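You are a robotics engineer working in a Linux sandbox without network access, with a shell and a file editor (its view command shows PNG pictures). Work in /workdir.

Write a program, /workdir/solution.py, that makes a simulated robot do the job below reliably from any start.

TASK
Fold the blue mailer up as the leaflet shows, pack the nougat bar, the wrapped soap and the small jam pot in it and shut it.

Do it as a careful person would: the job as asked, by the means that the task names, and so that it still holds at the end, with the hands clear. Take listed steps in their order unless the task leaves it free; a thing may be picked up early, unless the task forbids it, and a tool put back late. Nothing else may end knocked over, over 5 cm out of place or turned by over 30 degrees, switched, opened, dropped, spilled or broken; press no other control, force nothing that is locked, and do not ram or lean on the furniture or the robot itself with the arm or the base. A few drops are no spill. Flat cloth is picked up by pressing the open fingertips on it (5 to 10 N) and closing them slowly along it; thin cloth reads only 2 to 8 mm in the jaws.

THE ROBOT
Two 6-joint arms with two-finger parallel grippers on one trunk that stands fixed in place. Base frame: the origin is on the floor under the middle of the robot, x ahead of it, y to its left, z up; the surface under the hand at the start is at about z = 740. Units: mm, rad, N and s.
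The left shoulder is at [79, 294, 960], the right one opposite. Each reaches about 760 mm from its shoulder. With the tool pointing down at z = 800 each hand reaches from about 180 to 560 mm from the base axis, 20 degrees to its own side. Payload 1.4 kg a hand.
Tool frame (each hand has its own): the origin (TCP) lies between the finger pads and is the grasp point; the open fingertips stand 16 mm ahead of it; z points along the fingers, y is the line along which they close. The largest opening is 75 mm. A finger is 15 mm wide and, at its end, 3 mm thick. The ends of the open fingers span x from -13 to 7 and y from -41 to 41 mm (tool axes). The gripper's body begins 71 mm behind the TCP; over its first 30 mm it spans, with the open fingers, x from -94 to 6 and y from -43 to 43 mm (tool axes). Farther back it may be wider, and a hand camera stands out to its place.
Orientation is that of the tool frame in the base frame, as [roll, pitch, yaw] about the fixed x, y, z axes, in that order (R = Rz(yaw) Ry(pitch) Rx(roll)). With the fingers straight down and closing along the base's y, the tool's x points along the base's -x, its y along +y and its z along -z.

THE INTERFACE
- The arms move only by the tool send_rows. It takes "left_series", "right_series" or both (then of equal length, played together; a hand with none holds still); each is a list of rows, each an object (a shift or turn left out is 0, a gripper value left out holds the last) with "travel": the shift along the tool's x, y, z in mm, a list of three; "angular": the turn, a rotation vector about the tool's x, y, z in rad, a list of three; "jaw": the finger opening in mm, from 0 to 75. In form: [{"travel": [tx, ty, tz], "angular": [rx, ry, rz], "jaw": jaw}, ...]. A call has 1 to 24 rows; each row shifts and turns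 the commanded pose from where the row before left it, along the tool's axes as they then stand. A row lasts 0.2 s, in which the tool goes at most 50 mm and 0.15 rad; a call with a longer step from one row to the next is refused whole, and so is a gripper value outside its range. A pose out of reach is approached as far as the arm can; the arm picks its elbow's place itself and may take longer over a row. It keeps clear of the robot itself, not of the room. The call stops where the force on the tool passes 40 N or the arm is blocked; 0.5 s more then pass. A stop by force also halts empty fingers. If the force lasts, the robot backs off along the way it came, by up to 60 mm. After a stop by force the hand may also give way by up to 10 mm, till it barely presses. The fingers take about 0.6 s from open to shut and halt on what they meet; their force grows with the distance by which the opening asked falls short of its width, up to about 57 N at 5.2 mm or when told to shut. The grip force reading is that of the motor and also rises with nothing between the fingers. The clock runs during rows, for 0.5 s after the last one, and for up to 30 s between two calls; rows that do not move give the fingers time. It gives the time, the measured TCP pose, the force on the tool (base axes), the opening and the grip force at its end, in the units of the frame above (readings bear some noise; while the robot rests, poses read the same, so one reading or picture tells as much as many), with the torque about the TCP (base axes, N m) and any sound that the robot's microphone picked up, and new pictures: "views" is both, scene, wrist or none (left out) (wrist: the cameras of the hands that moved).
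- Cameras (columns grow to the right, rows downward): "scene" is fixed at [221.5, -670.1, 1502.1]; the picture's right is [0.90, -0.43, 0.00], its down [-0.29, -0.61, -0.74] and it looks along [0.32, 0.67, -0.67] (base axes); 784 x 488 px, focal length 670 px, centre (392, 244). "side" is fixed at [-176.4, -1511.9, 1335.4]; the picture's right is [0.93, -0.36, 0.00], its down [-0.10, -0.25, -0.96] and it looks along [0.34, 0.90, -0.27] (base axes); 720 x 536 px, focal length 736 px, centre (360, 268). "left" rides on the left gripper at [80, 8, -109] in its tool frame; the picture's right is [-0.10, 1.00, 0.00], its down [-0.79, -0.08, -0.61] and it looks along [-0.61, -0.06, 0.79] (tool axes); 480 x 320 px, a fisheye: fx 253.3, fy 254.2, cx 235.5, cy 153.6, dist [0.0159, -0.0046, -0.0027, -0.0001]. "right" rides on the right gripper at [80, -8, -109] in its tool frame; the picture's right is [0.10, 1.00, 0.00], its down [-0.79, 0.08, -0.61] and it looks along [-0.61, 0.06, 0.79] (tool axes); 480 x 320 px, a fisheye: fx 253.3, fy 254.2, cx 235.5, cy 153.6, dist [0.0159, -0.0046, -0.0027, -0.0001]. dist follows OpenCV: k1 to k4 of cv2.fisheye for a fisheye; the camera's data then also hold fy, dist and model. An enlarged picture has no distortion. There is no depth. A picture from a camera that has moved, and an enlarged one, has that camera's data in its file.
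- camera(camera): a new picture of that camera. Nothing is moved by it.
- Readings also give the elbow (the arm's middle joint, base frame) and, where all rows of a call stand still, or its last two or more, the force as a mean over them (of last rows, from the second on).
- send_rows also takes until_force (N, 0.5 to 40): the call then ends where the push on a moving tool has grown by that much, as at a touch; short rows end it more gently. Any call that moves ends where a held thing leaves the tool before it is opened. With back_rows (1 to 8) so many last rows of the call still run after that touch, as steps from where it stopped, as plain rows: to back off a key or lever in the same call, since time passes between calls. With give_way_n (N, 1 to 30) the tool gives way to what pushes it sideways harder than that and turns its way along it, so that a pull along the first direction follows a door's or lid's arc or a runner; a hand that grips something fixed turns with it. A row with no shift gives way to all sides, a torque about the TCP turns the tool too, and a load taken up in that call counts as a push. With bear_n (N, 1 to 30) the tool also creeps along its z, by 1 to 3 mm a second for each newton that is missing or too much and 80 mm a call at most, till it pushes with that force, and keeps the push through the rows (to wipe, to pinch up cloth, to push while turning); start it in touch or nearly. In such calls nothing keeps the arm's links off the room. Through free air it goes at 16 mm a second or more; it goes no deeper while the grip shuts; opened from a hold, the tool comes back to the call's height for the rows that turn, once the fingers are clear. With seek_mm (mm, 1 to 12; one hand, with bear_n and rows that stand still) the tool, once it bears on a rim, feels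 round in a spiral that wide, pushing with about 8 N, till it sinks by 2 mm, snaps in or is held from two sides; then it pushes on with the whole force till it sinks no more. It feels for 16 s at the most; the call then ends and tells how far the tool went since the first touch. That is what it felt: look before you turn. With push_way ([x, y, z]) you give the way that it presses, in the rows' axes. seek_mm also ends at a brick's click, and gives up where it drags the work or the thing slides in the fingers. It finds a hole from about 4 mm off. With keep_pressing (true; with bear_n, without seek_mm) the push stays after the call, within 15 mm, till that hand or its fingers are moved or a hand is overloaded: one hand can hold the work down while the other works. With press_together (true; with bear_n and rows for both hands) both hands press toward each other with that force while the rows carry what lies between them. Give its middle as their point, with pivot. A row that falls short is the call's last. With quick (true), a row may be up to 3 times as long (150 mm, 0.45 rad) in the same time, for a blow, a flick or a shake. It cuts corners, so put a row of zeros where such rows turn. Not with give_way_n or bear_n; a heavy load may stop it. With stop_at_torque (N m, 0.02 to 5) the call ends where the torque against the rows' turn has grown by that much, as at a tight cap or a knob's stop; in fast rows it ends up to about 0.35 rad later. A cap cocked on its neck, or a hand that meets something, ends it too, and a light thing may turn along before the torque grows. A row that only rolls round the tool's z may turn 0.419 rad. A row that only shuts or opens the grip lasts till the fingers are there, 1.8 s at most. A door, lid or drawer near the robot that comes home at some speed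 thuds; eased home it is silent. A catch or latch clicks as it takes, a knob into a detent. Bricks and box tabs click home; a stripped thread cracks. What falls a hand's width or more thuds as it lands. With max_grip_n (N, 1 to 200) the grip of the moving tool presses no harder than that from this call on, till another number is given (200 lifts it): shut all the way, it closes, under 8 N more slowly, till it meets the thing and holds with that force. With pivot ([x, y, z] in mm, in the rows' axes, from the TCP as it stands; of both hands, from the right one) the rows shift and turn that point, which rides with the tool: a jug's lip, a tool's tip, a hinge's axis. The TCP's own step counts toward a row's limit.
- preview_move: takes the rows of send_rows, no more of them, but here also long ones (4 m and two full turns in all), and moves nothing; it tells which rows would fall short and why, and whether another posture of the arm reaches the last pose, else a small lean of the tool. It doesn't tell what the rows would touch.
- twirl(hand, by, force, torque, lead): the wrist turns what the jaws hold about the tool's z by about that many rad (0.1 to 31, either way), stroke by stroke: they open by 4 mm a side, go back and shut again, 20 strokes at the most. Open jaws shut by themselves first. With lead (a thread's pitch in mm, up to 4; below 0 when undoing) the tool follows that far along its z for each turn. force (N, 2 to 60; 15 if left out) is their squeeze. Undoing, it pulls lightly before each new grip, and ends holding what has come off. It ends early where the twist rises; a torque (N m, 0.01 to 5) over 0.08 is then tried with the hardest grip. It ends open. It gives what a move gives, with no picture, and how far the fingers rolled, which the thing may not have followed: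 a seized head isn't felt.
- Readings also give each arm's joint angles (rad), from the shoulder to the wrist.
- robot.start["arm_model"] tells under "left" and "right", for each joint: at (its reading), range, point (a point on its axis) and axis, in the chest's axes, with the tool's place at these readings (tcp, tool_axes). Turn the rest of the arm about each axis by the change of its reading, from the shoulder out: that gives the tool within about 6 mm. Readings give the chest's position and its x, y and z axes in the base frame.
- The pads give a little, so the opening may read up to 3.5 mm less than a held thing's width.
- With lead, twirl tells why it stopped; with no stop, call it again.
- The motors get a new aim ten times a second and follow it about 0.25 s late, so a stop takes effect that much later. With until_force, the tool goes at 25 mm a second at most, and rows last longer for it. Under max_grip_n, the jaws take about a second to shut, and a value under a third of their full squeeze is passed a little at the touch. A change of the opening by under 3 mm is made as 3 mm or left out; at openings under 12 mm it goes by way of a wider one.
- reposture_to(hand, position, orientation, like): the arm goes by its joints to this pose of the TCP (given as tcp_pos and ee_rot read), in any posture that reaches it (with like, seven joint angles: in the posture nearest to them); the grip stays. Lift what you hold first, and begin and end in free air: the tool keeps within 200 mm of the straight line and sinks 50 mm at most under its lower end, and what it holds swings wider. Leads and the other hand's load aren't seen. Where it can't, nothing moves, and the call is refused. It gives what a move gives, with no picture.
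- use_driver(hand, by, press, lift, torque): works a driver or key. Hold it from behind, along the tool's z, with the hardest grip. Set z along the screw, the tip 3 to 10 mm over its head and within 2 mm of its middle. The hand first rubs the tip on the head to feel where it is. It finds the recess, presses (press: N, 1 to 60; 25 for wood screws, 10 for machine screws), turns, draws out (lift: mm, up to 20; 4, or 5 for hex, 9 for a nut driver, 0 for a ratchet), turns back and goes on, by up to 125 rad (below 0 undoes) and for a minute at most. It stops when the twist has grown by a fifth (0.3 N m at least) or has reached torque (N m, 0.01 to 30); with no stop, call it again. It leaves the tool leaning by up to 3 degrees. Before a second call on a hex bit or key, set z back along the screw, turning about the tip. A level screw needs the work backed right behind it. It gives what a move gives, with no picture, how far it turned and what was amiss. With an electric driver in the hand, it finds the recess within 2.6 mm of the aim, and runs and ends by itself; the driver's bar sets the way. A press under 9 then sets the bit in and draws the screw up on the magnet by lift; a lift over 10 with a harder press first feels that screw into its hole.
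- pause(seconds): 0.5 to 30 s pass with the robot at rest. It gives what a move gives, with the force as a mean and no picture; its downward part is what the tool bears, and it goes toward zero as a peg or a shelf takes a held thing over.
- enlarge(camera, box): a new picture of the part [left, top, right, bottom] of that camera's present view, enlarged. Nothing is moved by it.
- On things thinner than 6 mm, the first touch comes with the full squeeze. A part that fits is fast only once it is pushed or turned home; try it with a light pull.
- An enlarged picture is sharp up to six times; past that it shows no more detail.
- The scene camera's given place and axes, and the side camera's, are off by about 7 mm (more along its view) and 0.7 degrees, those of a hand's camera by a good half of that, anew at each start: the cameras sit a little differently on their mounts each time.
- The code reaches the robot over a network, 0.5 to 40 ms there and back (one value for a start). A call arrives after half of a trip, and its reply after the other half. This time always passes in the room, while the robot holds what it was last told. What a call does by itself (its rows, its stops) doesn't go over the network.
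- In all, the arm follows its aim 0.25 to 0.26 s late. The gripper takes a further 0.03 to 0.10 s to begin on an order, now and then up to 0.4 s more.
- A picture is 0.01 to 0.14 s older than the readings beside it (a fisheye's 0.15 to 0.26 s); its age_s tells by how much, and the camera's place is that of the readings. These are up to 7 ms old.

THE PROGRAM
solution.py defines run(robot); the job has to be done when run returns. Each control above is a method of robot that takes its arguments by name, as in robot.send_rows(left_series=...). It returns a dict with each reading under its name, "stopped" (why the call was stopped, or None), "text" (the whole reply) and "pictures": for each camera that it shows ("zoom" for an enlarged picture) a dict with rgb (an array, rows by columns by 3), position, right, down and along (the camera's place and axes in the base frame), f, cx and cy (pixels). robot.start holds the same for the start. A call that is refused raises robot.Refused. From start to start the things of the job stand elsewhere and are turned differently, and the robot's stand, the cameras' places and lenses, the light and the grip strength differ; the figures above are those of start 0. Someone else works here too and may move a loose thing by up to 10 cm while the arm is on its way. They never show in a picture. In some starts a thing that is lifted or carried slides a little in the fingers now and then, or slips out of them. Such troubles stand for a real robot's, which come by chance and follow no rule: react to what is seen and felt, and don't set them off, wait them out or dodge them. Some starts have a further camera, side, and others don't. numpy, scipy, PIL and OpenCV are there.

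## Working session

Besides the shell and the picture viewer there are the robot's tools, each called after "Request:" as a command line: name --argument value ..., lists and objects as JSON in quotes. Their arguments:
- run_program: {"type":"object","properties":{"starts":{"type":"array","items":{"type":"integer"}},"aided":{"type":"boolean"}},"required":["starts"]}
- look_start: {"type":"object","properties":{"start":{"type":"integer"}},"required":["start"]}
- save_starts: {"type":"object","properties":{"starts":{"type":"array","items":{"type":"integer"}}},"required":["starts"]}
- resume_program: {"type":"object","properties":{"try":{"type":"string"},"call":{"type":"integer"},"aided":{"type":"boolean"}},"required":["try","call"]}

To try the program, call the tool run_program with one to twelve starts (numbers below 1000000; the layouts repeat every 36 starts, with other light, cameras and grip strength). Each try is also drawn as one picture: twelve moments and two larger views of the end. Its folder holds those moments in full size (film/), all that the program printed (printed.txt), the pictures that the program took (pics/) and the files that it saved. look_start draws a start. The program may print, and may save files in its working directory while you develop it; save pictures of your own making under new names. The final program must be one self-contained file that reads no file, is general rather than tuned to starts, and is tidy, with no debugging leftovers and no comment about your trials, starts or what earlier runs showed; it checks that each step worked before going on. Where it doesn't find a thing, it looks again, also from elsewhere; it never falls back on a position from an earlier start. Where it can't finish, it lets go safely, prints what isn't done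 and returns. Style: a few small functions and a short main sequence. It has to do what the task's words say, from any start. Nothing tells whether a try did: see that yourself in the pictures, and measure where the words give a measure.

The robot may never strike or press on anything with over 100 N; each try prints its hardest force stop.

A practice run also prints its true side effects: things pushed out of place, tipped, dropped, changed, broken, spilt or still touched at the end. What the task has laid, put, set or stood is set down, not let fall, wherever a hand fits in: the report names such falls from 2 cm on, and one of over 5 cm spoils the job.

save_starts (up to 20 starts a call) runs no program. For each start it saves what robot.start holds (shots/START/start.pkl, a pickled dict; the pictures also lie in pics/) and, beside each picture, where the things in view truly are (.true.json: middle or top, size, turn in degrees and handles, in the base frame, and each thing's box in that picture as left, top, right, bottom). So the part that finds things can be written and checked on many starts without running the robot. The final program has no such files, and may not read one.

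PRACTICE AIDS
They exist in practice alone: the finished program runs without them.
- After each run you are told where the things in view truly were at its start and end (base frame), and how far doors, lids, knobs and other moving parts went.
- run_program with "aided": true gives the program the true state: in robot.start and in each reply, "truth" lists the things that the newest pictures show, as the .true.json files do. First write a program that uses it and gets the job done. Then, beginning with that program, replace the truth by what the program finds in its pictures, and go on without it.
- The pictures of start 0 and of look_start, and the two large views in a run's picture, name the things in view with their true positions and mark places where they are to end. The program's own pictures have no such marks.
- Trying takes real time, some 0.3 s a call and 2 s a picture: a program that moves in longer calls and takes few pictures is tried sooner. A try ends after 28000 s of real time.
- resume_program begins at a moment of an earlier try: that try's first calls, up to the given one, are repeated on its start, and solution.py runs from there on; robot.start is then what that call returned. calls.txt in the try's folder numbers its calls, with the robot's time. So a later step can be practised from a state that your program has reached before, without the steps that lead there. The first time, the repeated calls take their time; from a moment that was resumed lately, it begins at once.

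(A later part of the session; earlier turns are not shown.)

Request:
resume_program --try "135_start429" --call 104 --aided true

```text
start 429: the program ran to its end; ended at 140 s after 10 calls; force stops 0; side effects: gift mailer left inner is still touched; picture: runs/136_start429/film.png
truly, at the start (base frame, mm): blue mailer middle [352.0, -233.0, 741.0], turned -112.0 degrees; nougat bar middle [465.0, 32.0, 748.0], turned 20.0 degrees; blue mailer inside top [356.0, -235.0, 743.0], turned -112.0 degrees; wrapped soap middle [586.0, 8.0, 750.0], turned 45.0 degrees; small jam pot middle [321.0, 22.0, 755.0], turned 31.0 degrees; blue mailer front wall middle [272.0, -201.0, 741.0], turned to 0.0 degrees (shut 90.0, open 0.0); blue mailer right front ear middle [230.0, -308.0, 741.0], turned to -0.0 degrees (shut 90.0, open 0.0); blue mailer right outer wall middle [307.0, -348.0, 741.0], turned to -0.0 degrees (shut 90.0, open 0.0); blue mailer right wall top middle [294.0, -380.0, 741.0], turned to 0.0 degrees (shut 90.0, open 0.0); blue mailer back wall middle [433.0, -265.0, 741.0], turned to -0.0 degrees (shut 90.0, open 0.0); blue mailer right back ear middle [390.0, -371.0, 741.0], turned to 0.0 degrees (shut 90.0, open 0.0); blue mailer left front ear middle [315.0, -95.0, 741.0], turned to -0.0 degrees (shut 90.0, open 0.0); blue mailer right inner wall middle [282.0, -411.0, 741.0], turned to 0.0 degrees (shut 90.0, open 0.0); blue mailer left outer wall middle [398.0, -118.0, 741.0], turned to -0.0 degrees (shut 90.0, open 0.0); blue mailer left back ear middle [475.0, -158.0, 741.0], turned to 0.0 degrees (shut 90.0, open 0.0); blue mailer left wall top middle [411.0, -86.0, 741.0], turned to 0.0 degrees (shut 90.0, open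 0.0)
truly, at the end (base frame, mm): blue mailer middle [289.0, -61.0, 797.0], turned -62.0 degrees; nougat bar middle [465.0, 32.0, 748.0], turned 20.0 degrees; blue mailer inside top [293.0, -60.0, 798.0], turned -62.0 degrees; wrapped soap middle [587.0, 8.0, 750.0], turned 46.0 degrees; small jam pot middle [321.0, 22.0, 755.0], turned 31.0 degrees; blue mailer left back ear middle [311.0, 79.0, 813.0], turned to 0.0 degrees (shut 90.0, open 0.0); blue mailer left lid wing middle [391.0, 113.0, 801.0], turned to 0.0 degrees (shut 90.0, open 0.0); blue mailer back wall middle [364.0, -18.0, 784.0], turned to 1.7 degrees (shut 90.0, open 0.0); blue mailer lid middle [438.0, 23.0, 775.0], turned to 1.7 degrees (shut 90.0, open 0.0); blue mailer left outer wall middle [234.0, 45.0, 829.0], turned to 3.0 degrees (shut 90.0, open 0.0); blue mailer left wall top middle [219.0, 73.0, 839.0], turned to 0.7 degrees (shut 90.0, open 0.0); blue mailer tuck flap middle [509.0, 63.0, 768.0], turned to 0.8 degrees (shut 90.0, open 0.0); blue mailer left inner wall middle [204.0, 101.0, 850.0], turned to 0.4 degrees (shut 90.0, open 0.0); blue mailer right lid wing middle [486.0, -66.0, 750.0], turned to 2.3 degrees (shut 90.0, open 0.0); blue mailer left front ear middle [173.0, -5.0, 854.0], turned to 0.7 degrees (shut 90.0, open 0.0); blue mailer right back ear middle [415.0, -117.0, 756.0], turned to 0.4 degrees (shut 90.0, open 0.0)
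truly, parts that move: blue mailer front wall turns from 90 (shut) to 0 (open) degrees: 0 at the start, 0 to 83 on the way, 35.3 at the end; blue mailer right front ear turns from 90 (shut) to 0 (open) degrees: -0 at the start, -0 to -0 on the way, -0 at the end; blue mailer right outer wall turns from 90 (shut) to 0 (open) degrees: -0 at the start, -0 to 1.5 on the way, 1.5 at the end; blue mailer right wall top turns from 90 (shut) to 0 (open) degrees: 0 at the start, 0 to 1.7 on the way, 1.7 at the end; blue mailer back wall turns from 90 (shut) to 0 (open) degrees: -0 at the start, -0 to 2.3 on the way, 1.7 at the end; blue mailer right back ear turns from 90 (shut) to 0 (open) degrees: 0 at the start, 0 to 0.5 on the way, 0.4 at the end; blue mailer left front ear turns from 90 (shut) to 0 (open) degrees: -0 at the start, -0 to 0.7 on the way, 0.7 at the end; blue mailer right inner wall turns from 90 (shut) to 0 (open) degrees: 0 at the start, 0 to 1.8 on the way, 1.7 at the end
[np.False_, np.False_]
```

```bash
cd /workdir && cat src/[a-g]_*.py > solution.py && awk 'length>120' solution.py | wc -l && python3 -c "import solution; print('ok')" && cp solution.py old/final137.py && grep -n -E "truth|pickle|open\(|DEV|imwrite" solution.py | head; head -30 solution.py
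```

```text
0
ok
"""Folds the blue mailer, packs the nougat bar, the soap and the jam pot in it and shuts it.

Lengths are in mm, angles in degrees (joints in rad) and poses are 4 x 4 matrices. The mailer's frame
has its origin in the middle of the base panel, U toward the lid, V to the left and Z up.
"""
import re
from collections import namedtuple
from contextlib import suppress
from itertools import product

import cv2
import numpy as np
from numpy.linalg import norm
from scipy.spatial.transform import Rotation

LEFT, RIGHT = 'left', 'right'
SIDE = {LEFT: 1, RIGHT: -1}
OTHER = {LEFT: RIGHT, RIGHT: LEFT}
U, V, Z = np.eye(3)
TABLE = 740.
CARD = 2.5


class Stuck(Exception):
    """A step of the job could not be done."""


# ---------------------------------------------------------------- poses

def vec(*values):
```

Request:
run_program --starts '[431,432,433,434,435,436,437,438,439,440,441,442]' --aided false

```text
start 431: the program ran to its end; ended at 552 s after 331 calls; force stops 0; side effects: none; picture: runs/137_start431/film.png
truly, at the start (base frame, mm): blue mailer middle [425.0, -181.0, 741.0], turned -101.0 degrees; nougat bar middle [761.0, 147.0, 748.0], turned -63.0 degrees; blue mailer inside top [429.0, -182.0, 743.0], turned -101.0 degrees; wrapped soap middle [453.0, 91.0, 750.0], turned -162.0 degrees; small jam pot middle [591.0, 83.0, 755.0], turned -2.0 degrees; blue mailer front wall middle [340.0, -164.0, 741.0], turned to -0.0 degrees (shut 90.0, open 0.0); blue mailer right front ear middle [319.0, -277.0, 741.0], turned to -0.0 degrees (shut 90.0, open 0.0); blue mailer right outer wall middle [401.0, -303.0, 741.0], turned to -0.0 degrees (shut 90.0, open 0.0); blue mailer left front ear middle [364.0, -51.0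, 741.0], turned to -0.0 degrees (shut 90.0, open 0.0); blue mailer left outer wall middle [450.0, -59.0, 741.0], turned to -0.0 degrees (shut 90.0, open 0.0); blue mailer back wall middle [511.0, -198.0, 741.0], turned to -0.0 degrees (shut 90.0, open 0.0); blue mailer right wall top middle [394.0, -336.0, 741.0], turned to 0.0 degrees (shut 90.0, open 0.0); blue mailer right back ear middle [487.0, -310.0, 741.0], turned to 0.0 degrees (shut 90.0, open 0.0); blue mailer left wall top middle [456.0, -26.0, 741.0], turned to 0.0 degrees (shut 90.0, open 0.0); blue mailer right inner wall middle [388.0, -368.0, 741.0], turned to 0.0 degrees (shut 90.0, open 0.0); blue mailer left inner wall middle [463.0, 6.0, 741.0], turned to 0.0 degrees (shut 90.0, open 0.0)
truly, at the end (base frame, mm): blue mailer middle [403.0, -85.0, 741.0], turned -91.0 degrees; nougat bar middle [407.0, -84.0, 751.0], turned -1.0 degrees; blue mailer inside top [407.0, -85.0, 743.0], turned -91.0 degrees; wrapped soap middle [411.0, -39.0, 753.0], turned 176.0 degrees; small jam pot middle [400.0, -133.0, 758.0], turned 18.0 degrees; blue mailer right wall top middle [403.0, -175.0, 803.0], turned to 81.2 degrees (shut 90.0, open 0.0); blue mailer right front ear middle [371.0, -175.0, 771.0], turned to 89.5 degrees (shut 90.0, open 0.0); blue mailer right outer wall middle [403.0, -179.0, 772.0], turned to 89.6 degrees (shut 90.0, open 0.0); blue mailer right inner wall middle [403.0, -171.0, 774.0], turned to 98.1 degrees (shut 90.0, open 0.0); blue mailer right lid wing middle [403.0, -166.0, 778.0], turned to 92.3 degrees (shut 90.0, open 0.0); blue mailer right back ear middle [433.0, -175.0, 770.0], turned to 89.5 degrees (shut 90.0, open 0.0); blue mailer lid middle [404.0, -85.0, 800.0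], turned to 91.2 degrees (shut 90.0, open 0.0); blue mailer front wall middle [347.0, -84.0, 772.0], turned to 89.1 degrees (shut 90.0, open 0.0); blue mailer tuck flap middle [350.0, -84.0, 771.0], turned to 88.4 degrees (shut 90.0, open 0.0); blue mailer back wall middle [459.0, -86.0, 772.0], turned to 91.3 degrees (shut 90.0, open 0.0); blue mailer left wall top middle [404.0, 5.0, 803.0], turned to 80.8 degrees (shut 90.0, open 0.0)
truly, parts that move: blue mailer front wall turns from 90 (shut) to 0 (open) degrees: -0 at the start, -0 to 138.4 on the way, 89.1 at the end; blue mailer right front ear turns from 90 (shut) to 0 (open) degrees: -0 at the start, -3 to 172 on the way, 89.5 at the end; blue mailer right outer wall turns from 90 (shut) to 0 (open) degrees: -0 at the start, -1.4 to 90.4 on the way, 89.6 at the end; blue mailer left front ear turns from 90 (shut) to 0 (open) degrees: -0 at the start, -2.9 to 165.3 on the way, 89.5 at the end; blue mailer left outer wall turns from 90 (shut) to 0 (open) degrees: -0 at the start, -5.2 to 90.4 on the way, 89.6 at the end; blue mailer back wall turns from 90 (shut) to 0 (open) degrees: -0 at the start, -0.4 to 92.4 on the way, 91.3 at the end; blue mailer right wall top turns from 90 (shut) to 0 (open) degrees: 0 at the start, 0 to 96.3 on the way, 81.2 at the end; blue mailer right back ear turns from 90 (shut) to 0 (open) degrees: 0 at the start, -1.2 to 172 on the way, 89.5 at the end
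The mailer is folded, packed and shut.

start 432: the program ran to its end; ended at 544 s after 326 calls; force stops 0; side effects: none; picture: runs/137_start432/film.png
truly, at the start (base frame, mm): blue mailer middle [346.0, -114.0, 741.0], turned -109.0 degrees; nougat bar middle [480.0, 195.0, 748.0], turned 162.0 degrees; blue mailer inside top [350.0, -116.0, 743.0], turned -109.0 degrees; wrapped soap middle [369.0, 214.0, 750.0], turned 94.0 degrees; small jam pot middle [298.0, 192.0, 755.0], turned 128.0 degrees; blue mailer front wall middle [264.0, -86.0, 741.0], turned to 0.0 degrees (shut 90.0, open 0.0); blue mailer left front ear middle [302.0, 22.0, 741.0], turned to -0.0 degrees (shut 90.0, open 0.0); blue mailer left outer wall middle [386.0, 3.0, 741.0], turned to -0.0 degrees (shut 90.0, open 0.0); blue mailer back wall middle [429.0, -143.0, 741.0], turned to -0.0 degrees (shut 90.0, open 0.0); blue mailer right front ear middle [228.0, -195.0, 741.0], turned to -0.0 degrees (shut 90.0, open 0.0); blue mailer left inner wall middle [408.0, 66.0, 741.0], turned to 0.0 degrees (shut 90.0, open 0.0); blue mailer right outer wall middle [306.0, -232.0, 741.0], turned to -0.0 degrees (shut 90.0, open 0.0); blue mailer left wall top middle [397.0, 35.0, 741.0], turned to 0.0 degrees (shut 90.0, open 0.0); blue mailer left back ear middle [464.0, -34.0, 741.0], turned to 0.0 degrees (shut 90.0, open 0.0); blue mailer right wall top middle [295.0, -264.0, 741.0], turned to 0.0 degrees (shut 90.0, open 0.0); blue mailer right back ear middle [390.0, -251.0, 741.0], turned to 0.0 degrees (shut 90.0, open 0.0)
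truly, at the end (base frame, mm): blue mailer middle [389.0, -87.0, 741.0], turned -89.0 degrees; nougat bar middle [392.0, -88.0, 751.0], turned -179.0 degrees; blue mailer inside top [393.0, -87.0, 743.0], turned -89.0 degrees; wrapped soap middle [391.0, -43.0, 753.0], turned -180.0 degrees; small jam pot middle [381.0, -137.0, 758.0], turned 179.0 degrees; blue mailer right wall top middle [391.0, -177.0, 803.0], turned to 81.6 degrees (shut 90.0, open 0.0); blue mailer right front ear middle [359.0, -178.0, 771.0], turned to 89.5 degrees (shut 90.0, open 0.0); blue mailer right outer wall middle [391.0, -181.0, 772.0], turned to 89.6 degrees (shut 90.0, open 0.0); blue mailer right inner wall middle [391.0, -174.0, 774.0], turned to 97.7 degrees (shut 90.0, open 0.0); blue mailer right lid wing middle [391.0, -168.0, 778.0], turned to 91.9 degrees (shut 90.0, open 0.0); blue mailer right back ear middle [422.0, -176.0, 770.0], turned to 89.5 degrees (shut 90.0, open 0.0); blue mailer lid middle [389.0, -87.0, 800.0], turned to 91.2 degrees (shut 90.0, open 0.0); blue mailer front wall middle [332.0, -88.0, 772.0], turned to 89.1 degrees (shut 90.0, open 0.0); blue mailer tuck flap middle [335.0, -88.0, 771.0], turned to 88.4 degrees (shut 90.0, open 0.0); blue mailer back wall middle [445.0, -86.0, 772.0], turned to 91.3 degrees (shut 90.0, open 0.0); blue mailer left wall top middle [387.0, 3.0, 803.0], turned to 79.4 degrees (shut 90.0, open 0.0)
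truly, parts that move: blue mailer front wall turns from 90 (shut) to 0 (open) degrees: 0 at the start, 0 to 138.6 on the way, 89.1 at the end; blue mailer left front ear turns from 90 (shut) to 0 (open) degrees: -0 at the start, -3.4 to 164.3 on the way, 89.5 at the end; blue mailer left outer wall turns from 90 (shut) to 0 (open) degrees: -0 at the start, -3.3 to 90.5 on the way, 89.6 at the end; blue mailer back wall turns from 90 (shut) to 0 (open) degrees: -0 at the start, -1.5 to 92.4 on the way, 91.3 at the end; blue mailer right front ear turns from 90 (shut) to 0 (open) degrees: -0 at the start, -3.4 to 172 on the way, 89.5 at the end; blue mailer left inner wall turns from 90 (shut) to 0 (open) degrees: 0 at the start, -0.2 to 121.7 on the way, 99.8 at the end; blue mailer right outer wall turns from 90 (shut) to 0 (open) degrees: -0 at the start, -1.2 to 90.4 on the way, 89.6 at the end; blue mailer left wall top turns from 90 (shut) to 0 (open) degrees: 0 at the start, -0.6 to 79.6 on the way, 79.4 at the end
The mailer is folded, packed and shut.

start 433: the program ran to its end; ended at 549 s after 346 calls; force stops 0; side effects: none; picture: runs/137_start433/film.png
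truly, at the start (base frame, mm): blue mailer middle [357.0, -116.0, 741.0], turned -90.0 degrees; nougat bar middle [606.0, 113.0, 748.0], turned 103.0 degrees; blue mailer inside top [361.0, -116.0, 743.0], turned -90.0 degrees; wrapped soap middle [484.0, 109.0, 750.0], turned -23.0 degrees; small jam pot middle [332.0, 160.0, 755.0], turned -97.0 degrees; blue mailer right outer wall middle [356.0, -240.0, 741.0], turned to -0.0 degrees (shut 90.0, open 0.0); blue mailer left inner wall middle [358.0, 75.0, 741.0], turned to 0.0 degrees (shut 90.0, open 0.0); blue mailer right front ear middle [271.0, -231.0, 741.0], turned to -0.0 degrees (shut 90.0, open 0.0); blue mailer right wall top middle [356.0, -274.0, 741.0], turned to 0.0 degrees (shut 90.0, open 0.0); blue mailer left wall top middle [358.0, 42.0, 741.0], turned to 0.0 degrees (shut 90.0, open 0.0); blue mailer front wall middle [270.0, -116.0, 741.0], turned to 0.0 degrees (shut 90.0, open 0.0); blue mailer right back ear middle [442.0, -232.0, 741.0], turned to 0.0 degrees (shut 90.0, open 0.0); blue mailer back wall middle [444.0, -117.0, 741.0], turned to -0.0 degrees (shut 90.0, open 0.0); blue mailer right inner wall middle [356.0, -307.0, 741.0], turned to 0.0 degrees (shut 90.0, open 0.0); blue mailer left outer wall middle [358.0, 8.0, 741.0], turned to -0.0 degrees (shut 90.0, open 0.0); blue mailer left front ear middle [272.0, -1.0, 741.0], turned to -0.0 degrees (shut 90.0, open 0.0)
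truly, at the end (base frame, mm): blue mailer middle [399.0, -90.0, 741.0], turned -89.0 degrees; nougat bar middle [399.0, -90.0, 751.0], turned -179.0 degrees; blue mailer inside top [403.0, -90.0, 743.0], turned -89.0 degrees; wrapped soap middle [400.0, -45.0, 753.0], turned -2.0 degrees; small jam pot middle [394.0, -139.0, 758.0], turned -36.0 degrees; blue mailer right wall top middle [401.0, -180.0, 803.0], turned to 81.2 degrees (shut 90.0, open 0.0); blue mailer right front ear middle [369.0, -181.0, 771.0], turned to 89.5 degrees (shut 90.0, open 0.0); blue mailer right outer wall middle [401.0, -183.0, 772.0], turned to 89.6 degrees (shut 90.0, open 0.0); blue mailer right inner wall middle [401.0, -176.0, 774.0], turned to 98.1 degrees (shut 90.0, open 0.0); blue mailer right lid wing middle [401.0, -171.0, 778.0], turned to 91.6 degrees (shut 90.0, open 0.0); blue mailer right back ear middle [432.0, -179.0, 770.0], turned to 89.5 degrees (shut 90.0, open 0.0); blue mailer front wall middle [342.0, -91.0, 772.0], turned to 89.1 degrees (shut 90.0, open 0.0); blue mailer lid middle [399.0, -90.0, 800.0], turned to 91.2 degrees (shut 90.0, open 0.0); blue mailer tuck flap middle [345.0, -91.0, 771.0], turned to 88.4 degrees (shut 90.0, open 0.0); blue mailer back wall middle [454.0, -88.0, 772.0], turned to 91.3 degrees (shut 90.0, open 0.0); blue mailer left wall top middle [397.0, 0.0, 803.0], turned to 82.5 degrees (shut 90.0, open 0.0)
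truly, parts that move: blue mailer right outer wall turns from 90 (shut) to 0 (open) degrees: -0 at the start, -1.2 to 90.4 on the way, 89.6 at the end; blue mailer left inner wall turns from 90 (shut) to 0 (open) degrees: 0 at the start, -0.1 to 122 on the way, 96.8 at the end; blue mailer right front ear turns from 90 (shut) to 0 (open) degrees: -0 at the start, -2.7 to 172 on the way, 89.5 at the end; blue mailer right wall top turns from 90 (shut) to 0 (open) degrees: 0 at the start, 0 to 99 on the way, 81.2 at the end; blue mailer left wall top turns from 90 (shut) to 0 (open) degrees: 0 at the start, -0.5 to 82.6 on the way, 82.5 at the end; blue mailer front wall turns from 90 (shut) to 0 (open) degrees: 0 at the start, 0 to 138.1 on the way, 89.1 at the end; blue mailer right back ear turns from 90 (shut) to 0 (open) degrees: 0 at the start, -1.3 to 172 on the way, 89.5 at the end; blue mailer back wall turns from 90 (shut) to 0 (open) degrees: -0 at the start, -2.2 to 92.4 on the way, 91.3 at the end
The mailer is folded, packed and shut.

start 434: the program ran to its end; ended at 552 s after 342 calls; force stops 0; side effects: none; picture: runs/137_start434/film.png
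truly, at the start (base frame, mm): blue mailer middle [333.0, -110.0, 741.0], turned -89.0 degrees; nougat bar middle [518.0, 203.0, 748.0], turned -71.0 degrees; blue mailer inside top [337.0, -110.0, 743.0], turned -89.0 degrees; wrapped soap middle [417.0, 172.0, 750.0], turned 162.0 degrees; small jam pot middle [238.0, 189.0, 755.0], turned 41.0 degrees; blue mailer front wall middle [247.0, -112.0, 741.0], turned to 0.0 degrees (shut 90.0, open 0.0); blue mailer back wall middle [420.0, -109.0, 741.0], turned to -0.0 degrees (shut 90.0, open 0.0); blue mailer left inner wall middle [330.0, 81.0, 741.0], turned to 0.0 degrees (shut 90.0, open 0.0); blue mailer right outer wall middle [336.0, -234.0, 741.0], turned to -0.0 degrees (shut 90.0, open 0.0); blue mailer left outer wall middle [331.0, 14.0, 741.0], turned to -0.0 degrees (shut 90.0, open 0.0); blue mailer right front ear middle [250.0, -227.0, 741.0], turned to -0.0 degrees (shut 90.0, open 0.0); blue mailer left front ear middle [245.0, 3.0, 741.0], turned to -0.0 degrees (shut 90.0, open 0.0); blue mailer left wall top middle [330.0, 48.0, 741.0], turned to 0.0 degrees (shut 90.0, open 0.0); blue mailer right back ear middle [421.0, -223.0, 741.0], turned to 0.0 degrees (shut 90.0, open 0.0); blue mailer right wall top middle [336.0, -268.0, 741.0], turned to 0.0 degrees (shut 90.0, open 0.0); blue mailer left back ear middle [417.0, 6.0, 741.0], turned to 0.0 degrees (shut 90.0, open 0.0)
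truly, at the end (base frame, mm): blue mailer middle [389.0, -82.0, 741.0], turned -91.0 degrees; nougat bar middle [390.0, -81.0, 751.0], turned -1.0 degrees; blue mailer inside top [393.0, -82.0, 743.0], turned -91.0 degrees; wrapped soap middle [396.0, -38.0, 753.0], turned 175.0 degrees; blue mailer right wall top middle [387.0, -172.0, 803.0], turned to 81.0 degrees (shut 90.0, open 0.0); blue mailer right front ear middle [355.0, -171.0, 771.0], turned to 89.5 degrees (shut 90.0, open 0.0); blue mailer right outer wall middle [387.0, -175.0, 772.0], turned to 89.6 degrees (shut 90.0, open 0.0); blue mailer right inner wall middle [387.0, -168.0, 774.0], turned to 98.2 degrees (shut 90.0, open 0.0); blue mailer right lid wing middle [388.0, -163.0, 778.0], turned to 92.7 degrees (shut 90.0, open 0.0); blue mailer right back ear middle [418.0, -172.0, 770.0], turned to 89.5 degrees (shut 90.0, open 0.0); blue mailer lid middle [389.0, -82.0, 800.0], turned to 91.2 degrees (shut 90.0, open 0.0); blue mailer front wall middle [332.0, -81.0, 772.0], turned to 89.1 degrees (shut 90.0, open 0.0); blue mailer tuck flap middle [335.0, -81.0, 771.0], turned to 88.4 degrees (shut 90.0, open 0.0); blue mailer back wall middle [445.0, -83.0, 772.0], turned to 91.2 degrees (shut 90.0, open 0.0); blue mailer left wall top middle [390.0, 8.0, 803.0], turned to 80.1 degrees (shut 90.0, open 0.0); blue mailer left front ear middle [359.0, 9.0, 771.0], turned to 89.5 degrees (shut 90.0, open 0.0)
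truly, parts that move: blue mailer front wall turns from 90 (shut) to 0 (open) degrees: 0 at the start, 0 to 136.3 on the way, 89.1 at the end; blue mailer back wall turns from 90 (shut) to 0 (open) degrees: -0 at the start, -3.9 to 91.3 on the way, 91.2 at the end; blue mailer left inner wall turns from 90 (shut) to 0 (open) degrees: 0 at the start, -2.2 to 124.9 on the way, 99.1 at the end; blue mailer right outer wall turns from 90 (shut) to 0 (open) degrees: -0 at the start, -0.2 to 90.4 on the way, 89.6 at the end; blue mailer left outer wall turns from 90 (shut) to 0 (open) degrees: -0 at the start, -11.8 to 90.5 on the way, 89.6 at the end; blue mailer right front ear turns from 90 (shut) to 0 (open) degrees: -0 at the start, -1.5 to 172 on the way, 89.5 at the end; blue mailer left front ear turns from 90 (shut) to 0 (open) degrees: -0 at the start, -1.5 to 164.8 on the way, 89.5 at the end; blue mailer left wall top turns from 90 (shut) to 0 (open) degrees: 0 at the start, -3.2 to 80.2 on the way, 80.1 at the end
The mailer is folded, packed and shut.

start 435: the program ran to its end; ended at 579 s after 372 calls; force stops 2, the hardest at 48 N; side effects: none; picture: runs/137_start435/film.png
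truly, at the start (base frame, mm): blue mailer middle [326.0, -225.0, 741.0], turned -81.0 degrees; nougat bar middle [386.0, 136.0, 748.0], turned 98.0 degrees; blue mailer inside top [330.0, -224.0, 743.0], turned -81.0 degrees; wrapped soap middle [327.0, 90.0, 750.0], turned 95.0 degrees; small jam pot middle [241.0, 167.0, 755.0], turned -102.0 degrees; blue mailer left outer wall middle [307.0, -102.0, 741.0], turned to -0.0 degrees (shut 90.0, open 0.0); blue mailer left front ear middle [224.0, -125.0, 741.0], turned to -0.0 degrees (shut 90.0, open 0.0); blue mailer left wall top middle [302.0, -69.0, 741.0], turned to 0.0 degrees (shut 90.0, open 0.0); blue mailer front wall middle [241.0, -238.0, 741.0], turned to 0.0 degrees (shut 90.0, open 0.0); blue mailer left back ear middle [393.0, -98.0, 741.0], turned to 0.0 degrees (shut 90.0, open 0.0); blue mailer left inner wall middle [297.0, -36.0, 741.0], turned to 0.0 degrees (shut 90.0, open 0.0); blue mailer back wall middle [412.0, -211.0, 741.0], turned to -0.0 degrees (shut 90.0, open 0.0); blue mailer left lid wing middle [481.0, -95.0, 741.0], turned to 0.0 degrees (shut 90.0, open 0.0); blue mailer right outer wall middle [345.0, -347.0, 741.0], turned to -0.0 degrees (shut 90.0, open 0.0); blue mailer right front ear middle [259.0, -352.0, 741.0], turned to -0.0 degrees (shut 90.0, open 0.0); blue mailer lid middle [497.0, -198.0, 741.0], turned to -0.0 degrees (shut 90.0, open 0.0)
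truly, at the end (base frame, mm): blue mailer middle [400.0, -88.0, 741.0], turned -91.0 degrees; nougat bar middle [403.0, -88.0, 751.0], turned 179.0 degrees; blue mailer inside top [404.0, -88.0, 743.0], turned -91.0 degrees; wrapped soap middle [406.0, -43.0, 753.0], turned 176.0 degrees; small jam pot middle [388.0, -137.0, 758.0], turned 21.0 degrees; blue mailer right wall top middle [398.0, -178.0, 803.0], turned to 82.1 degrees (shut 90.0, open 0.0); blue mailer right front ear middle [366.0, -178.0, 771.0], turned to 89.5 degrees (shut 90.0, open 0.0); blue mailer right outer wall middle [398.0, -182.0, 772.0], turned to 89.6 degrees (shut 90.0, open 0.0); blue mailer right inner wall middle [398.0, -174.0, 773.0], turned to 97.1 degrees (shut 90.0, open 0.0); blue mailer right lid wing middle [399.0, -169.0, 778.0], turned to 92.2 degrees (shut 90.0, open 0.0); blue mailer right back ear middle [429.0, -179.0, 770.0], turned to 89.5 degrees (shut 90.0, open 0.0); blue mailer lid middle [400.0, -88.0, 800.0], turned to 91.2 degrees (shut 90.0, open 0.0); blue mailer front wall middle [343.0, -87.0, 772.0], turned to 89.1 degrees (shut 90.0, open 0.0); blue mailer tuck flap middle [346.0, -87.0, 771.0], turned to 88.4 degrees (shut 90.0, open 0.0); blue mailer back wall middle [456.0, -89.0, 772.0], turned to 91.3 degrees (shut 90.0, open 0.0); blue mailer left wall top middle [401.0, 2.0, 803.0], turned to 80.8 degrees (shut 90.0, open 0.0)
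truly, parts that move: blue mailer left outer wall turns from 90 (shut) to 0 (open) degrees: -0 at the start, -3.1 to 90.4 on the way, 89.6 at the end; blue mailer left front ear turns from 90 (shut) to 0 (open) degrees: -0 at the start, -2.9 to 166.6 on the way, 89.5 at the end; blue mailer left wall top turns from 90 (shut) to 0 (open) degrees: 0 at the start, -0.1 to 80.9 on the way, 80.8 at the end; blue mailer front wall turns from 90 (shut) to 0 (open) degrees: 0 at the start, 0 to 138.4 on the way, 89.1 at the end; blue mailer left back ear turns from 90 (shut) to 0 (open) degrees: 0 at the start, -2 to 172 on the way, 89.5 at the end; blue mailer left inner wall turns from 90 (shut) to 0 (open) degrees: 0 at the start, 0 to 119.4 on the way, 98.4 at the end; blue mailer back wall turns from 90 (shut) to 0 (open) degrees: -0 at the start, -3.4 to 92.4 on the way, 91.3 at the end; blue mailer left lid wing turns from 90 (shut) to 0 (open) degrees: 0 at the start, 0 to 172 on the way, 103.3 at the end
The mailer is folded, packed and shut.

start 436: the program ran to its end; ended at 545 s after 340 calls; force stops 1, the hardest at 40 N; side effects: none; picture: runs/137_start436/film.png
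truly, at the start (base frame, mm): blue mailer middle [441.0, -288.0, 741.0], turned -115.0 degrees; nougat bar middle [515.0, 36.0, 748.0], turned 166.0 degrees; blue mailer inside top [445.0, -290.0, 743.0], turned -115.0 degrees; wrapped soap middle [416.0, -19.0, 750.0], turned 17.0 degrees; small jam pot middle [340.0, 20.0, 755.0], turned 104.0 degrees; blue mailer front wall middle [362.0, -251.0, 741.0], turned to 0.0 degrees (shut 90.0, open 0.0); blue mailer right front ear middle [315.0, -356.0, 741.0], turned to -0.0 degrees (shut 90.0, open 0.0); blue mailer left front ear middle [412.0, -148.0, 741.0], turned to -0.0 degrees (shut 90.0, open 0.0); blue mailer right outer wall middle [389.0, -400.0, 741.0], turned to -0.0 degrees (shut 90.0, open 0.0); blue mailer left outer wall middle [493.0, -175.0, 741.0], turned to -0.0 degrees (shut 90.0, open 0.0); blue mailer right wall top middle [374.0, -431.0, 741.0], turned to 0.0 degrees (shut 90.0, open 0.0); blue mailer back wall middle [520.0, -325.0, 741.0], turned to -0.0 degrees (shut 90.0, open 0.0); blue mailer left wall top middle [507.0, -145.0, 741.0], turned to 0.0 degrees (shut 90.0, open 0.0); blue mailer right inner wall middle [360.0, -461.0, 741.0], turned to 0.0 degrees (shut 90.0, open 0.0); blue mailer right back ear middle [470.0, -428.0, 741.0], turned to 0.0 degrees (shut 90.0, open 0.0); blue mailer left inner wall middle [521.0, -115.0, 741.0], turned to 0.0 degrees (shut 90.0, open 0.0)
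truly, at the end (base frame, mm): blue mailer middle [393.0, -88.0, 741.0], turned -89.0 degrees; nougat bar middle [394.0, -89.0, 751.0], turned -179.0 degrees; blue mailer inside top [397.0, -88.0, 743.0], turned -89.0 degrees; wrapped soap middle [398.0, -44.0, 753.0], turned 1.0 degrees; small jam pot middle [389.0, -136.0, 758.0], turned 147.0 degrees; blue mailer right wall top middle [395.0, -178.0, 803.0], turned to 82.1 degrees (shut 90.0, open 0.0); blue mailer right front ear middle [363.0, -179.0, 771.0], turned to 89.5 degrees (shut 90.0, open 0.0); blue mailer right outer wall middle [395.0, -182.0, 772.0], turned to 89.6 degrees (shut 90.0, open 0.0); blue mailer right inner wall middle [395.0, -174.0, 773.0], turned to 97.2 degrees (shut 90.0, open 0.0); blue mailer right lid wing middle [395.0, -169.0, 778.0], turned to 91.9 degrees (shut 90.0, open 0.0); blue mailer right back ear middle [426.0, -177.0, 770.0], turned to 89.5 degrees (shut 90.0, open 0.0); blue mailer lid middle [393.0, -88.0, 800.0], turned to 91.2 degrees (shut 90.0, open 0.0); blue mailer front wall middle [336.0, -90.0, 772.0], turned to 89.1 degrees (shut 90.0, open 0.0); blue mailer tuck flap middle [339.0, -89.0, 771.0], turned to 88.4 degrees (shut 90.0, open 0.0); blue mailer back wall middle [448.0, -87.0, 772.0], turned to 91.2 degrees (shut 90.0, open 0.0); blue mailer left wall top middle [390.0, 2.0, 803.0], turned to 79.7 degrees (shut 90.0, open 0.0)
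truly, parts that move: blue mailer front wall turns from 90 (shut) to 0 (open) degrees: 0 at the start, 0 to 138.7 on the way, 89.1 at the end; blue mailer right front ear turns from 90 (shut) to 0 (open) degrees: -0 at the start, -3.1 to 172 on the way, 89.5 at the end; blue mailer left front ear turns from 90 (shut) to 0 (open) degrees: -0 at the start, -3.1 to 166.7 on the way, 89.5 at the end; blue mailer right outer wall turns from 90 (shut) to 0 (open) degrees: -0 at the start, -1.3 to 90.4 on the way, 89.6 at the end; blue mailer left outer wall turns from 90 (shut) to 0 (open) degrees: -0 at the start, -3.1 to 90.4 on the way, 89.6 at the end; blue mailer right wall top turns from 90 (shut) to 0 (open) degrees: 0 at the start, 0 to 99.3 on the way, 82.1 at the end; blue mailer back wall turns from 90 (shut) to 0 (open) degrees: -0 at the start, -1.5 to 91.3 on the way, 91.2 at the end; blue mailer left wall top turns from 90 (shut) to 0 (open) degrees: 0 at the start, -0.2 to 80.2 on the way, 79.7 at the end
The mailer is folded, packed and shut.

start 437: the program ran to its end; ended at 520 s after 312 calls; force stops 0; side effects: none; picture: runs/137_start437/film.png
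truly, at the start (base frame, mm): blue mailer middle [448.0, -145.0, 741.0], turned -76.0 degrees; nougat bar middle [642.0, 175.0, 748.0], turned -28.0 degrees; blue mailer inside top [452.0, -144.0, 743.0], turned -76.0 degrees; wrapped soap middle [467.0, 172.0, 750.0], turned 91.0 degrees; small jam pot middle [606.0, 101.0, 755.0], turned 90.0 degrees; blue mailer front wall middle [364.0, -166.0, 741.0], turned to 0.0 degrees (shut 90.0, open 0.0); blue mailer left front ear middle [338.0, -54.0, 741.0], turned to -0.0 degrees (shut 90.0, open 0.0); blue mailer left outer wall middle [419.0, -25.0, 741.0], turned to -0.0 degrees (shut 90.0, open 0.0); blue mailer left inner wall middle [403.0, 41.0, 741.0], turned to 0.0 degrees (shut 90.0, open 0.0); blue mailer right front ear middle [393.0, -277.0, 741.0], turned to -0.0 degrees (shut 90.0, open 0.0); blue mailer left wall top middle [411.0, 8.0, 741.0], turned to 0.0 degrees (shut 90.0, open 0.0); blue mailer right outer wall middle [478.0, -266.0, 741.0], turned to -0.0 degrees (shut 90.0, open 0.0); blue mailer back wall middle [533.0, -124.0, 741.0], turned to -0.0 degrees (shut 90.0, open 0.0); blue mailer left back ear middle [504.0, -13.0, 741.0], turned to 0.0 degrees (shut 90.0, open 0.0); blue mailer right wall top middle [486.0, -298.0, 741.0], turned to 0.0 degrees (shut 90.0, open 0.0); blue mailer right back ear middle [559.0, -236.0, 741.0], turned to 0.0 degrees (shut 90.0, open 0.0)
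truly, at the end (base frame, mm): blue mailer middle [403.0, -81.0, 741.0], turned -90.0 degrees; nougat bar middle [408.0, -80.0, 751.0], turned 0.0 degrees; blue mailer inside top [407.0, -81.0, 743.0], turned -90.0 degrees; wrapped soap middle [410.0, -35.0, 753.0], turned 179.0 degrees; small jam pot middle [401.0, -128.0, 758.0], turned 110.0 degrees; blue mailer right wall top middle [404.0, -171.0, 803.0], turned to 81.5 degrees (shut 90.0, open 0.0); blue mailer right front ear middle [372.0, -172.0, 771.0], turned to 89.5 degrees (shut 90.0, open 0.0); blue mailer right outer wall middle [404.0, -175.0, 772.0], turned to 89.6 degrees (shut 90.0, open 0.0); blue mailer right inner wall middle [404.0, -168.0, 774.0], turned to 97.7 degrees (shut 90.0, open 0.0); blue mailer right lid wing middle [404.0, -162.0, 778.0], turned to 92.5 degrees (shut 90.0, open 0.0); blue mailer right back ear middle [435.0, -171.0, 770.0], turned to 89.5 degrees (shut 90.0, open 0.0); blue mailer lid middle [404.0, -81.0, 800.0], turned to 91.2 degrees (shut 90.0, open 0.0); blue mailer front wall middle [346.0, -82.0, 772.0], turned to 89.1 degrees (shut 90.0, open 0.0); blue mailer tuck flap middle [349.0, -82.0, 771.0], turned to 88.4 degrees (shut 90.0, open 0.0); blue mailer back wall middle [459.0, -81.0, 772.0], turned to 91.3 degrees (shut 90.0, open 0.0); blue mailer left wall top middle [403.0, 9.0, 803.0], turned to 80.2 degrees (shut 90.0, open 0.0)
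truly, parts that move: blue mailer front wall turns from 90 (shut) to 0 (open) degrees: 0 at the start, 0 to 138.2 on the way, 89.1 at the end; blue mailer left front ear turns from 90 (shut) to 0 (open) degrees: -0 at the start, -3.1 to 166 on the way, 89.5 at the end; blue mailer left outer wall turns from 90 (shut) to 0 (open) degrees: -0 at the start, -4.3 to 90.5 on the way, 89.6 at the end; blue mailer left inner wall turns from 90 (shut) to 0 (open) degrees: 0 at the start, -0.2 to 122.7 on the way, 99.1 at the end; blue mailer right front ear turns from 90 (shut) to 0 (open) degrees: -0 at the start, -3.1 to 172 on the way, 89.5 at the end; blue mailer left wall top turns from 90 (shut) to 0 (open) degrees: 0 at the start, -0.6 to 80.3 on the way, 80.2 at the end; blue mailer right outer wall turns from 90 (shut) to 0 (open) degrees: -0 at the start, -1.2 to 90.4 on the way, 89.6 at the end; blue mailer back wall turns from 90 (shut) to 0 (open) degrees: -0 at the start, -0.6 to 137 on the way, 91.3 at the end
The mailer is folded, packed and shut.

start 438: the program ran to its end; ended at 544 s after 336 calls; force stops 0; side effects: none; picture: runs/137_start438/film.png
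truly, at the start (base frame, mm): blue mailer middle [442.0, -148.0, 741.0], turned -97.0 degrees; nougat bar middle [647.0, 109.0, 748.0], turned 25.0 degrees; blue mailer inside top [446.0, -148.0, 743.0], turned -97.0 degrees; wrapped soap middle [545.0, 145.0, 750.0], turned 156.0 degrees; small jam pot middle [462.0, 127.0, 755.0], turned -52.0 degrees; blue mailer front wall middle [356.0, -137.0, 741.0], turned to -0.0 degrees (shut 90.0, open 0.0); blue mailer right front ear middle [343.0, -251.0, 741.0], turned to -0.0 degrees (shut 90.0, open 0.0); blue mailer left front ear middle [372.0, -23.0, 741.0], turned to -0.0 degrees (shut 90.0, open 0.0); blue mailer right outer wall middle [426.0, -271.0, 741.0], turned to -0.0 degrees (shut 90.0, open 0.0); blue mailer left outer wall middle [458.0, -25.0, 741.0], turned to -0.0 degrees (shut 90.0, open 0.0); blue mailer right wall top middle [422.0, -304.0, 741.0], turned to 0.0 degrees (shut 90.0, open 0.0); blue mailer left wall top middle [462.0, 9.0, 741.0], turned to -0.0 degrees (shut 90.0, open 0.0); blue mailer right inner wall middle [418.0, -337.0, 741.0], turned to 0.0 degrees (shut 90.0, open 0.0); blue mailer back wall middle [529.0, -159.0, 741.0], turned to -0.0 degrees (shut 90.0, open 0.0); blue mailer left inner wall middle [466.0, 42.0, 741.0], turned to 0.0 degrees (shut 90.0, open 0.0); blue mailer right back ear middle [513.0, -272.0, 741.0], turned to 0.0 degrees (shut 90.0, open 0.0)
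truly, at the end (base frame, mm): blue mailer middle [385.0, -86.0, 741.0], turned -91.0 degrees; nougat bar middle [388.0, -87.0, 751.0], turned -1.0 degrees; blue mailer inside top [389.0, -86.0, 743.0], turned -91.0 degrees; wrapped soap middle [393.0, -41.0, 753.0], turned 177.0 degrees; small jam pot middle [380.0, -136.0, 758.0], turned -28.0 degrees; blue mailer right wall top middle [383.0, -176.0, 803.0], turned to 82.0 degrees (shut 90.0, open 0.0); blue mailer right front ear middle [351.0, -175.0, 771.0], turned to 89.5 degrees (shut 90.0, open 0.0); blue mailer right outer wall middle [383.0, -179.0, 772.0], turned to 89.6 degrees (shut 90.0, open 0.0); blue mailer right inner wall middle [383.0, -172.0, 773.0], turned to 97.3 degrees (shut 90.0, open 0.0); blue mailer right lid wing middle [384.0, -167.0, 778.0], turned to 92.1 degrees (shut 90.0, open 0.0); blue mailer right back ear middle [414.0, -176.0, 770.0], turned to 89.5 degrees (shut 90.0, open 0.0); blue mailer lid middle [385.0, -86.0, 800.0], turned to 91.2 degrees (shut 90.0, open 0.0); blue mailer front wall middle [328.0, -85.0, 772.0], turned to 89.1 degrees (shut 90.0, open 0.0); blue mailer tuck flap middle [331.0, -85.0, 771.0], turned to 88.4 degrees (shut 90.0, open 0.0); blue mailer back wall middle [440.0, -87.0, 772.0], turned to 91.3 degrees (shut 90.0, open 0.0); blue mailer left wall top middle [386.0, 4.0, 803.0], turned to 79.6 degrees (shut 90.0, open 0.0)
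truly, parts that move: blue mailer front wall turns from 90 (shut) to 0 (open) degrees: -0 at the start, -0 to 137.3 on the way, 89.1 at the end; blue mailer right front ear turns from 90 (shut) to 0 (open) degrees: -0 at the start, -1.9 to 172 on the way, 89.5 at the end; blue mailer left front ear turns from 90 (shut) to 0 (open) degrees: -0 at the start, -1.9 to 166 on the way, 89.5 at the end; blue mailer right outer wall turns from 90 (shut) to 0 (open) degrees: -0 at the start, -1.3 to 90.4 on the way, 89.6 at the end; blue mailer left outer wall turns from 90 (shut) to 0 (open) degrees: -0 at the start, -3.8 to 90.4 on the way, 89.6 at the end; blue mailer right wall top turns from 90 (shut) to 0 (open) degrees: 0 at the start, -0.2 to 99 on the way, 82 at the end; blue mailer left wall top turns from 90 (shut) to 0 (open) degrees: -0 at the start, -0.2 to 80.1 on the way, 79.6 at the end; blue mailer right inner wall turns from 90 (shut) to 0 (open) degrees: 0 at the start, 0 to 101.4 on the way, 97.3 at the end
The mailer is folded, packed and shut.

start 439: the program ran to its end; ended at 510 s after 313 calls; force stops 0; side effects: none; picture: runs/137_start439/film.png
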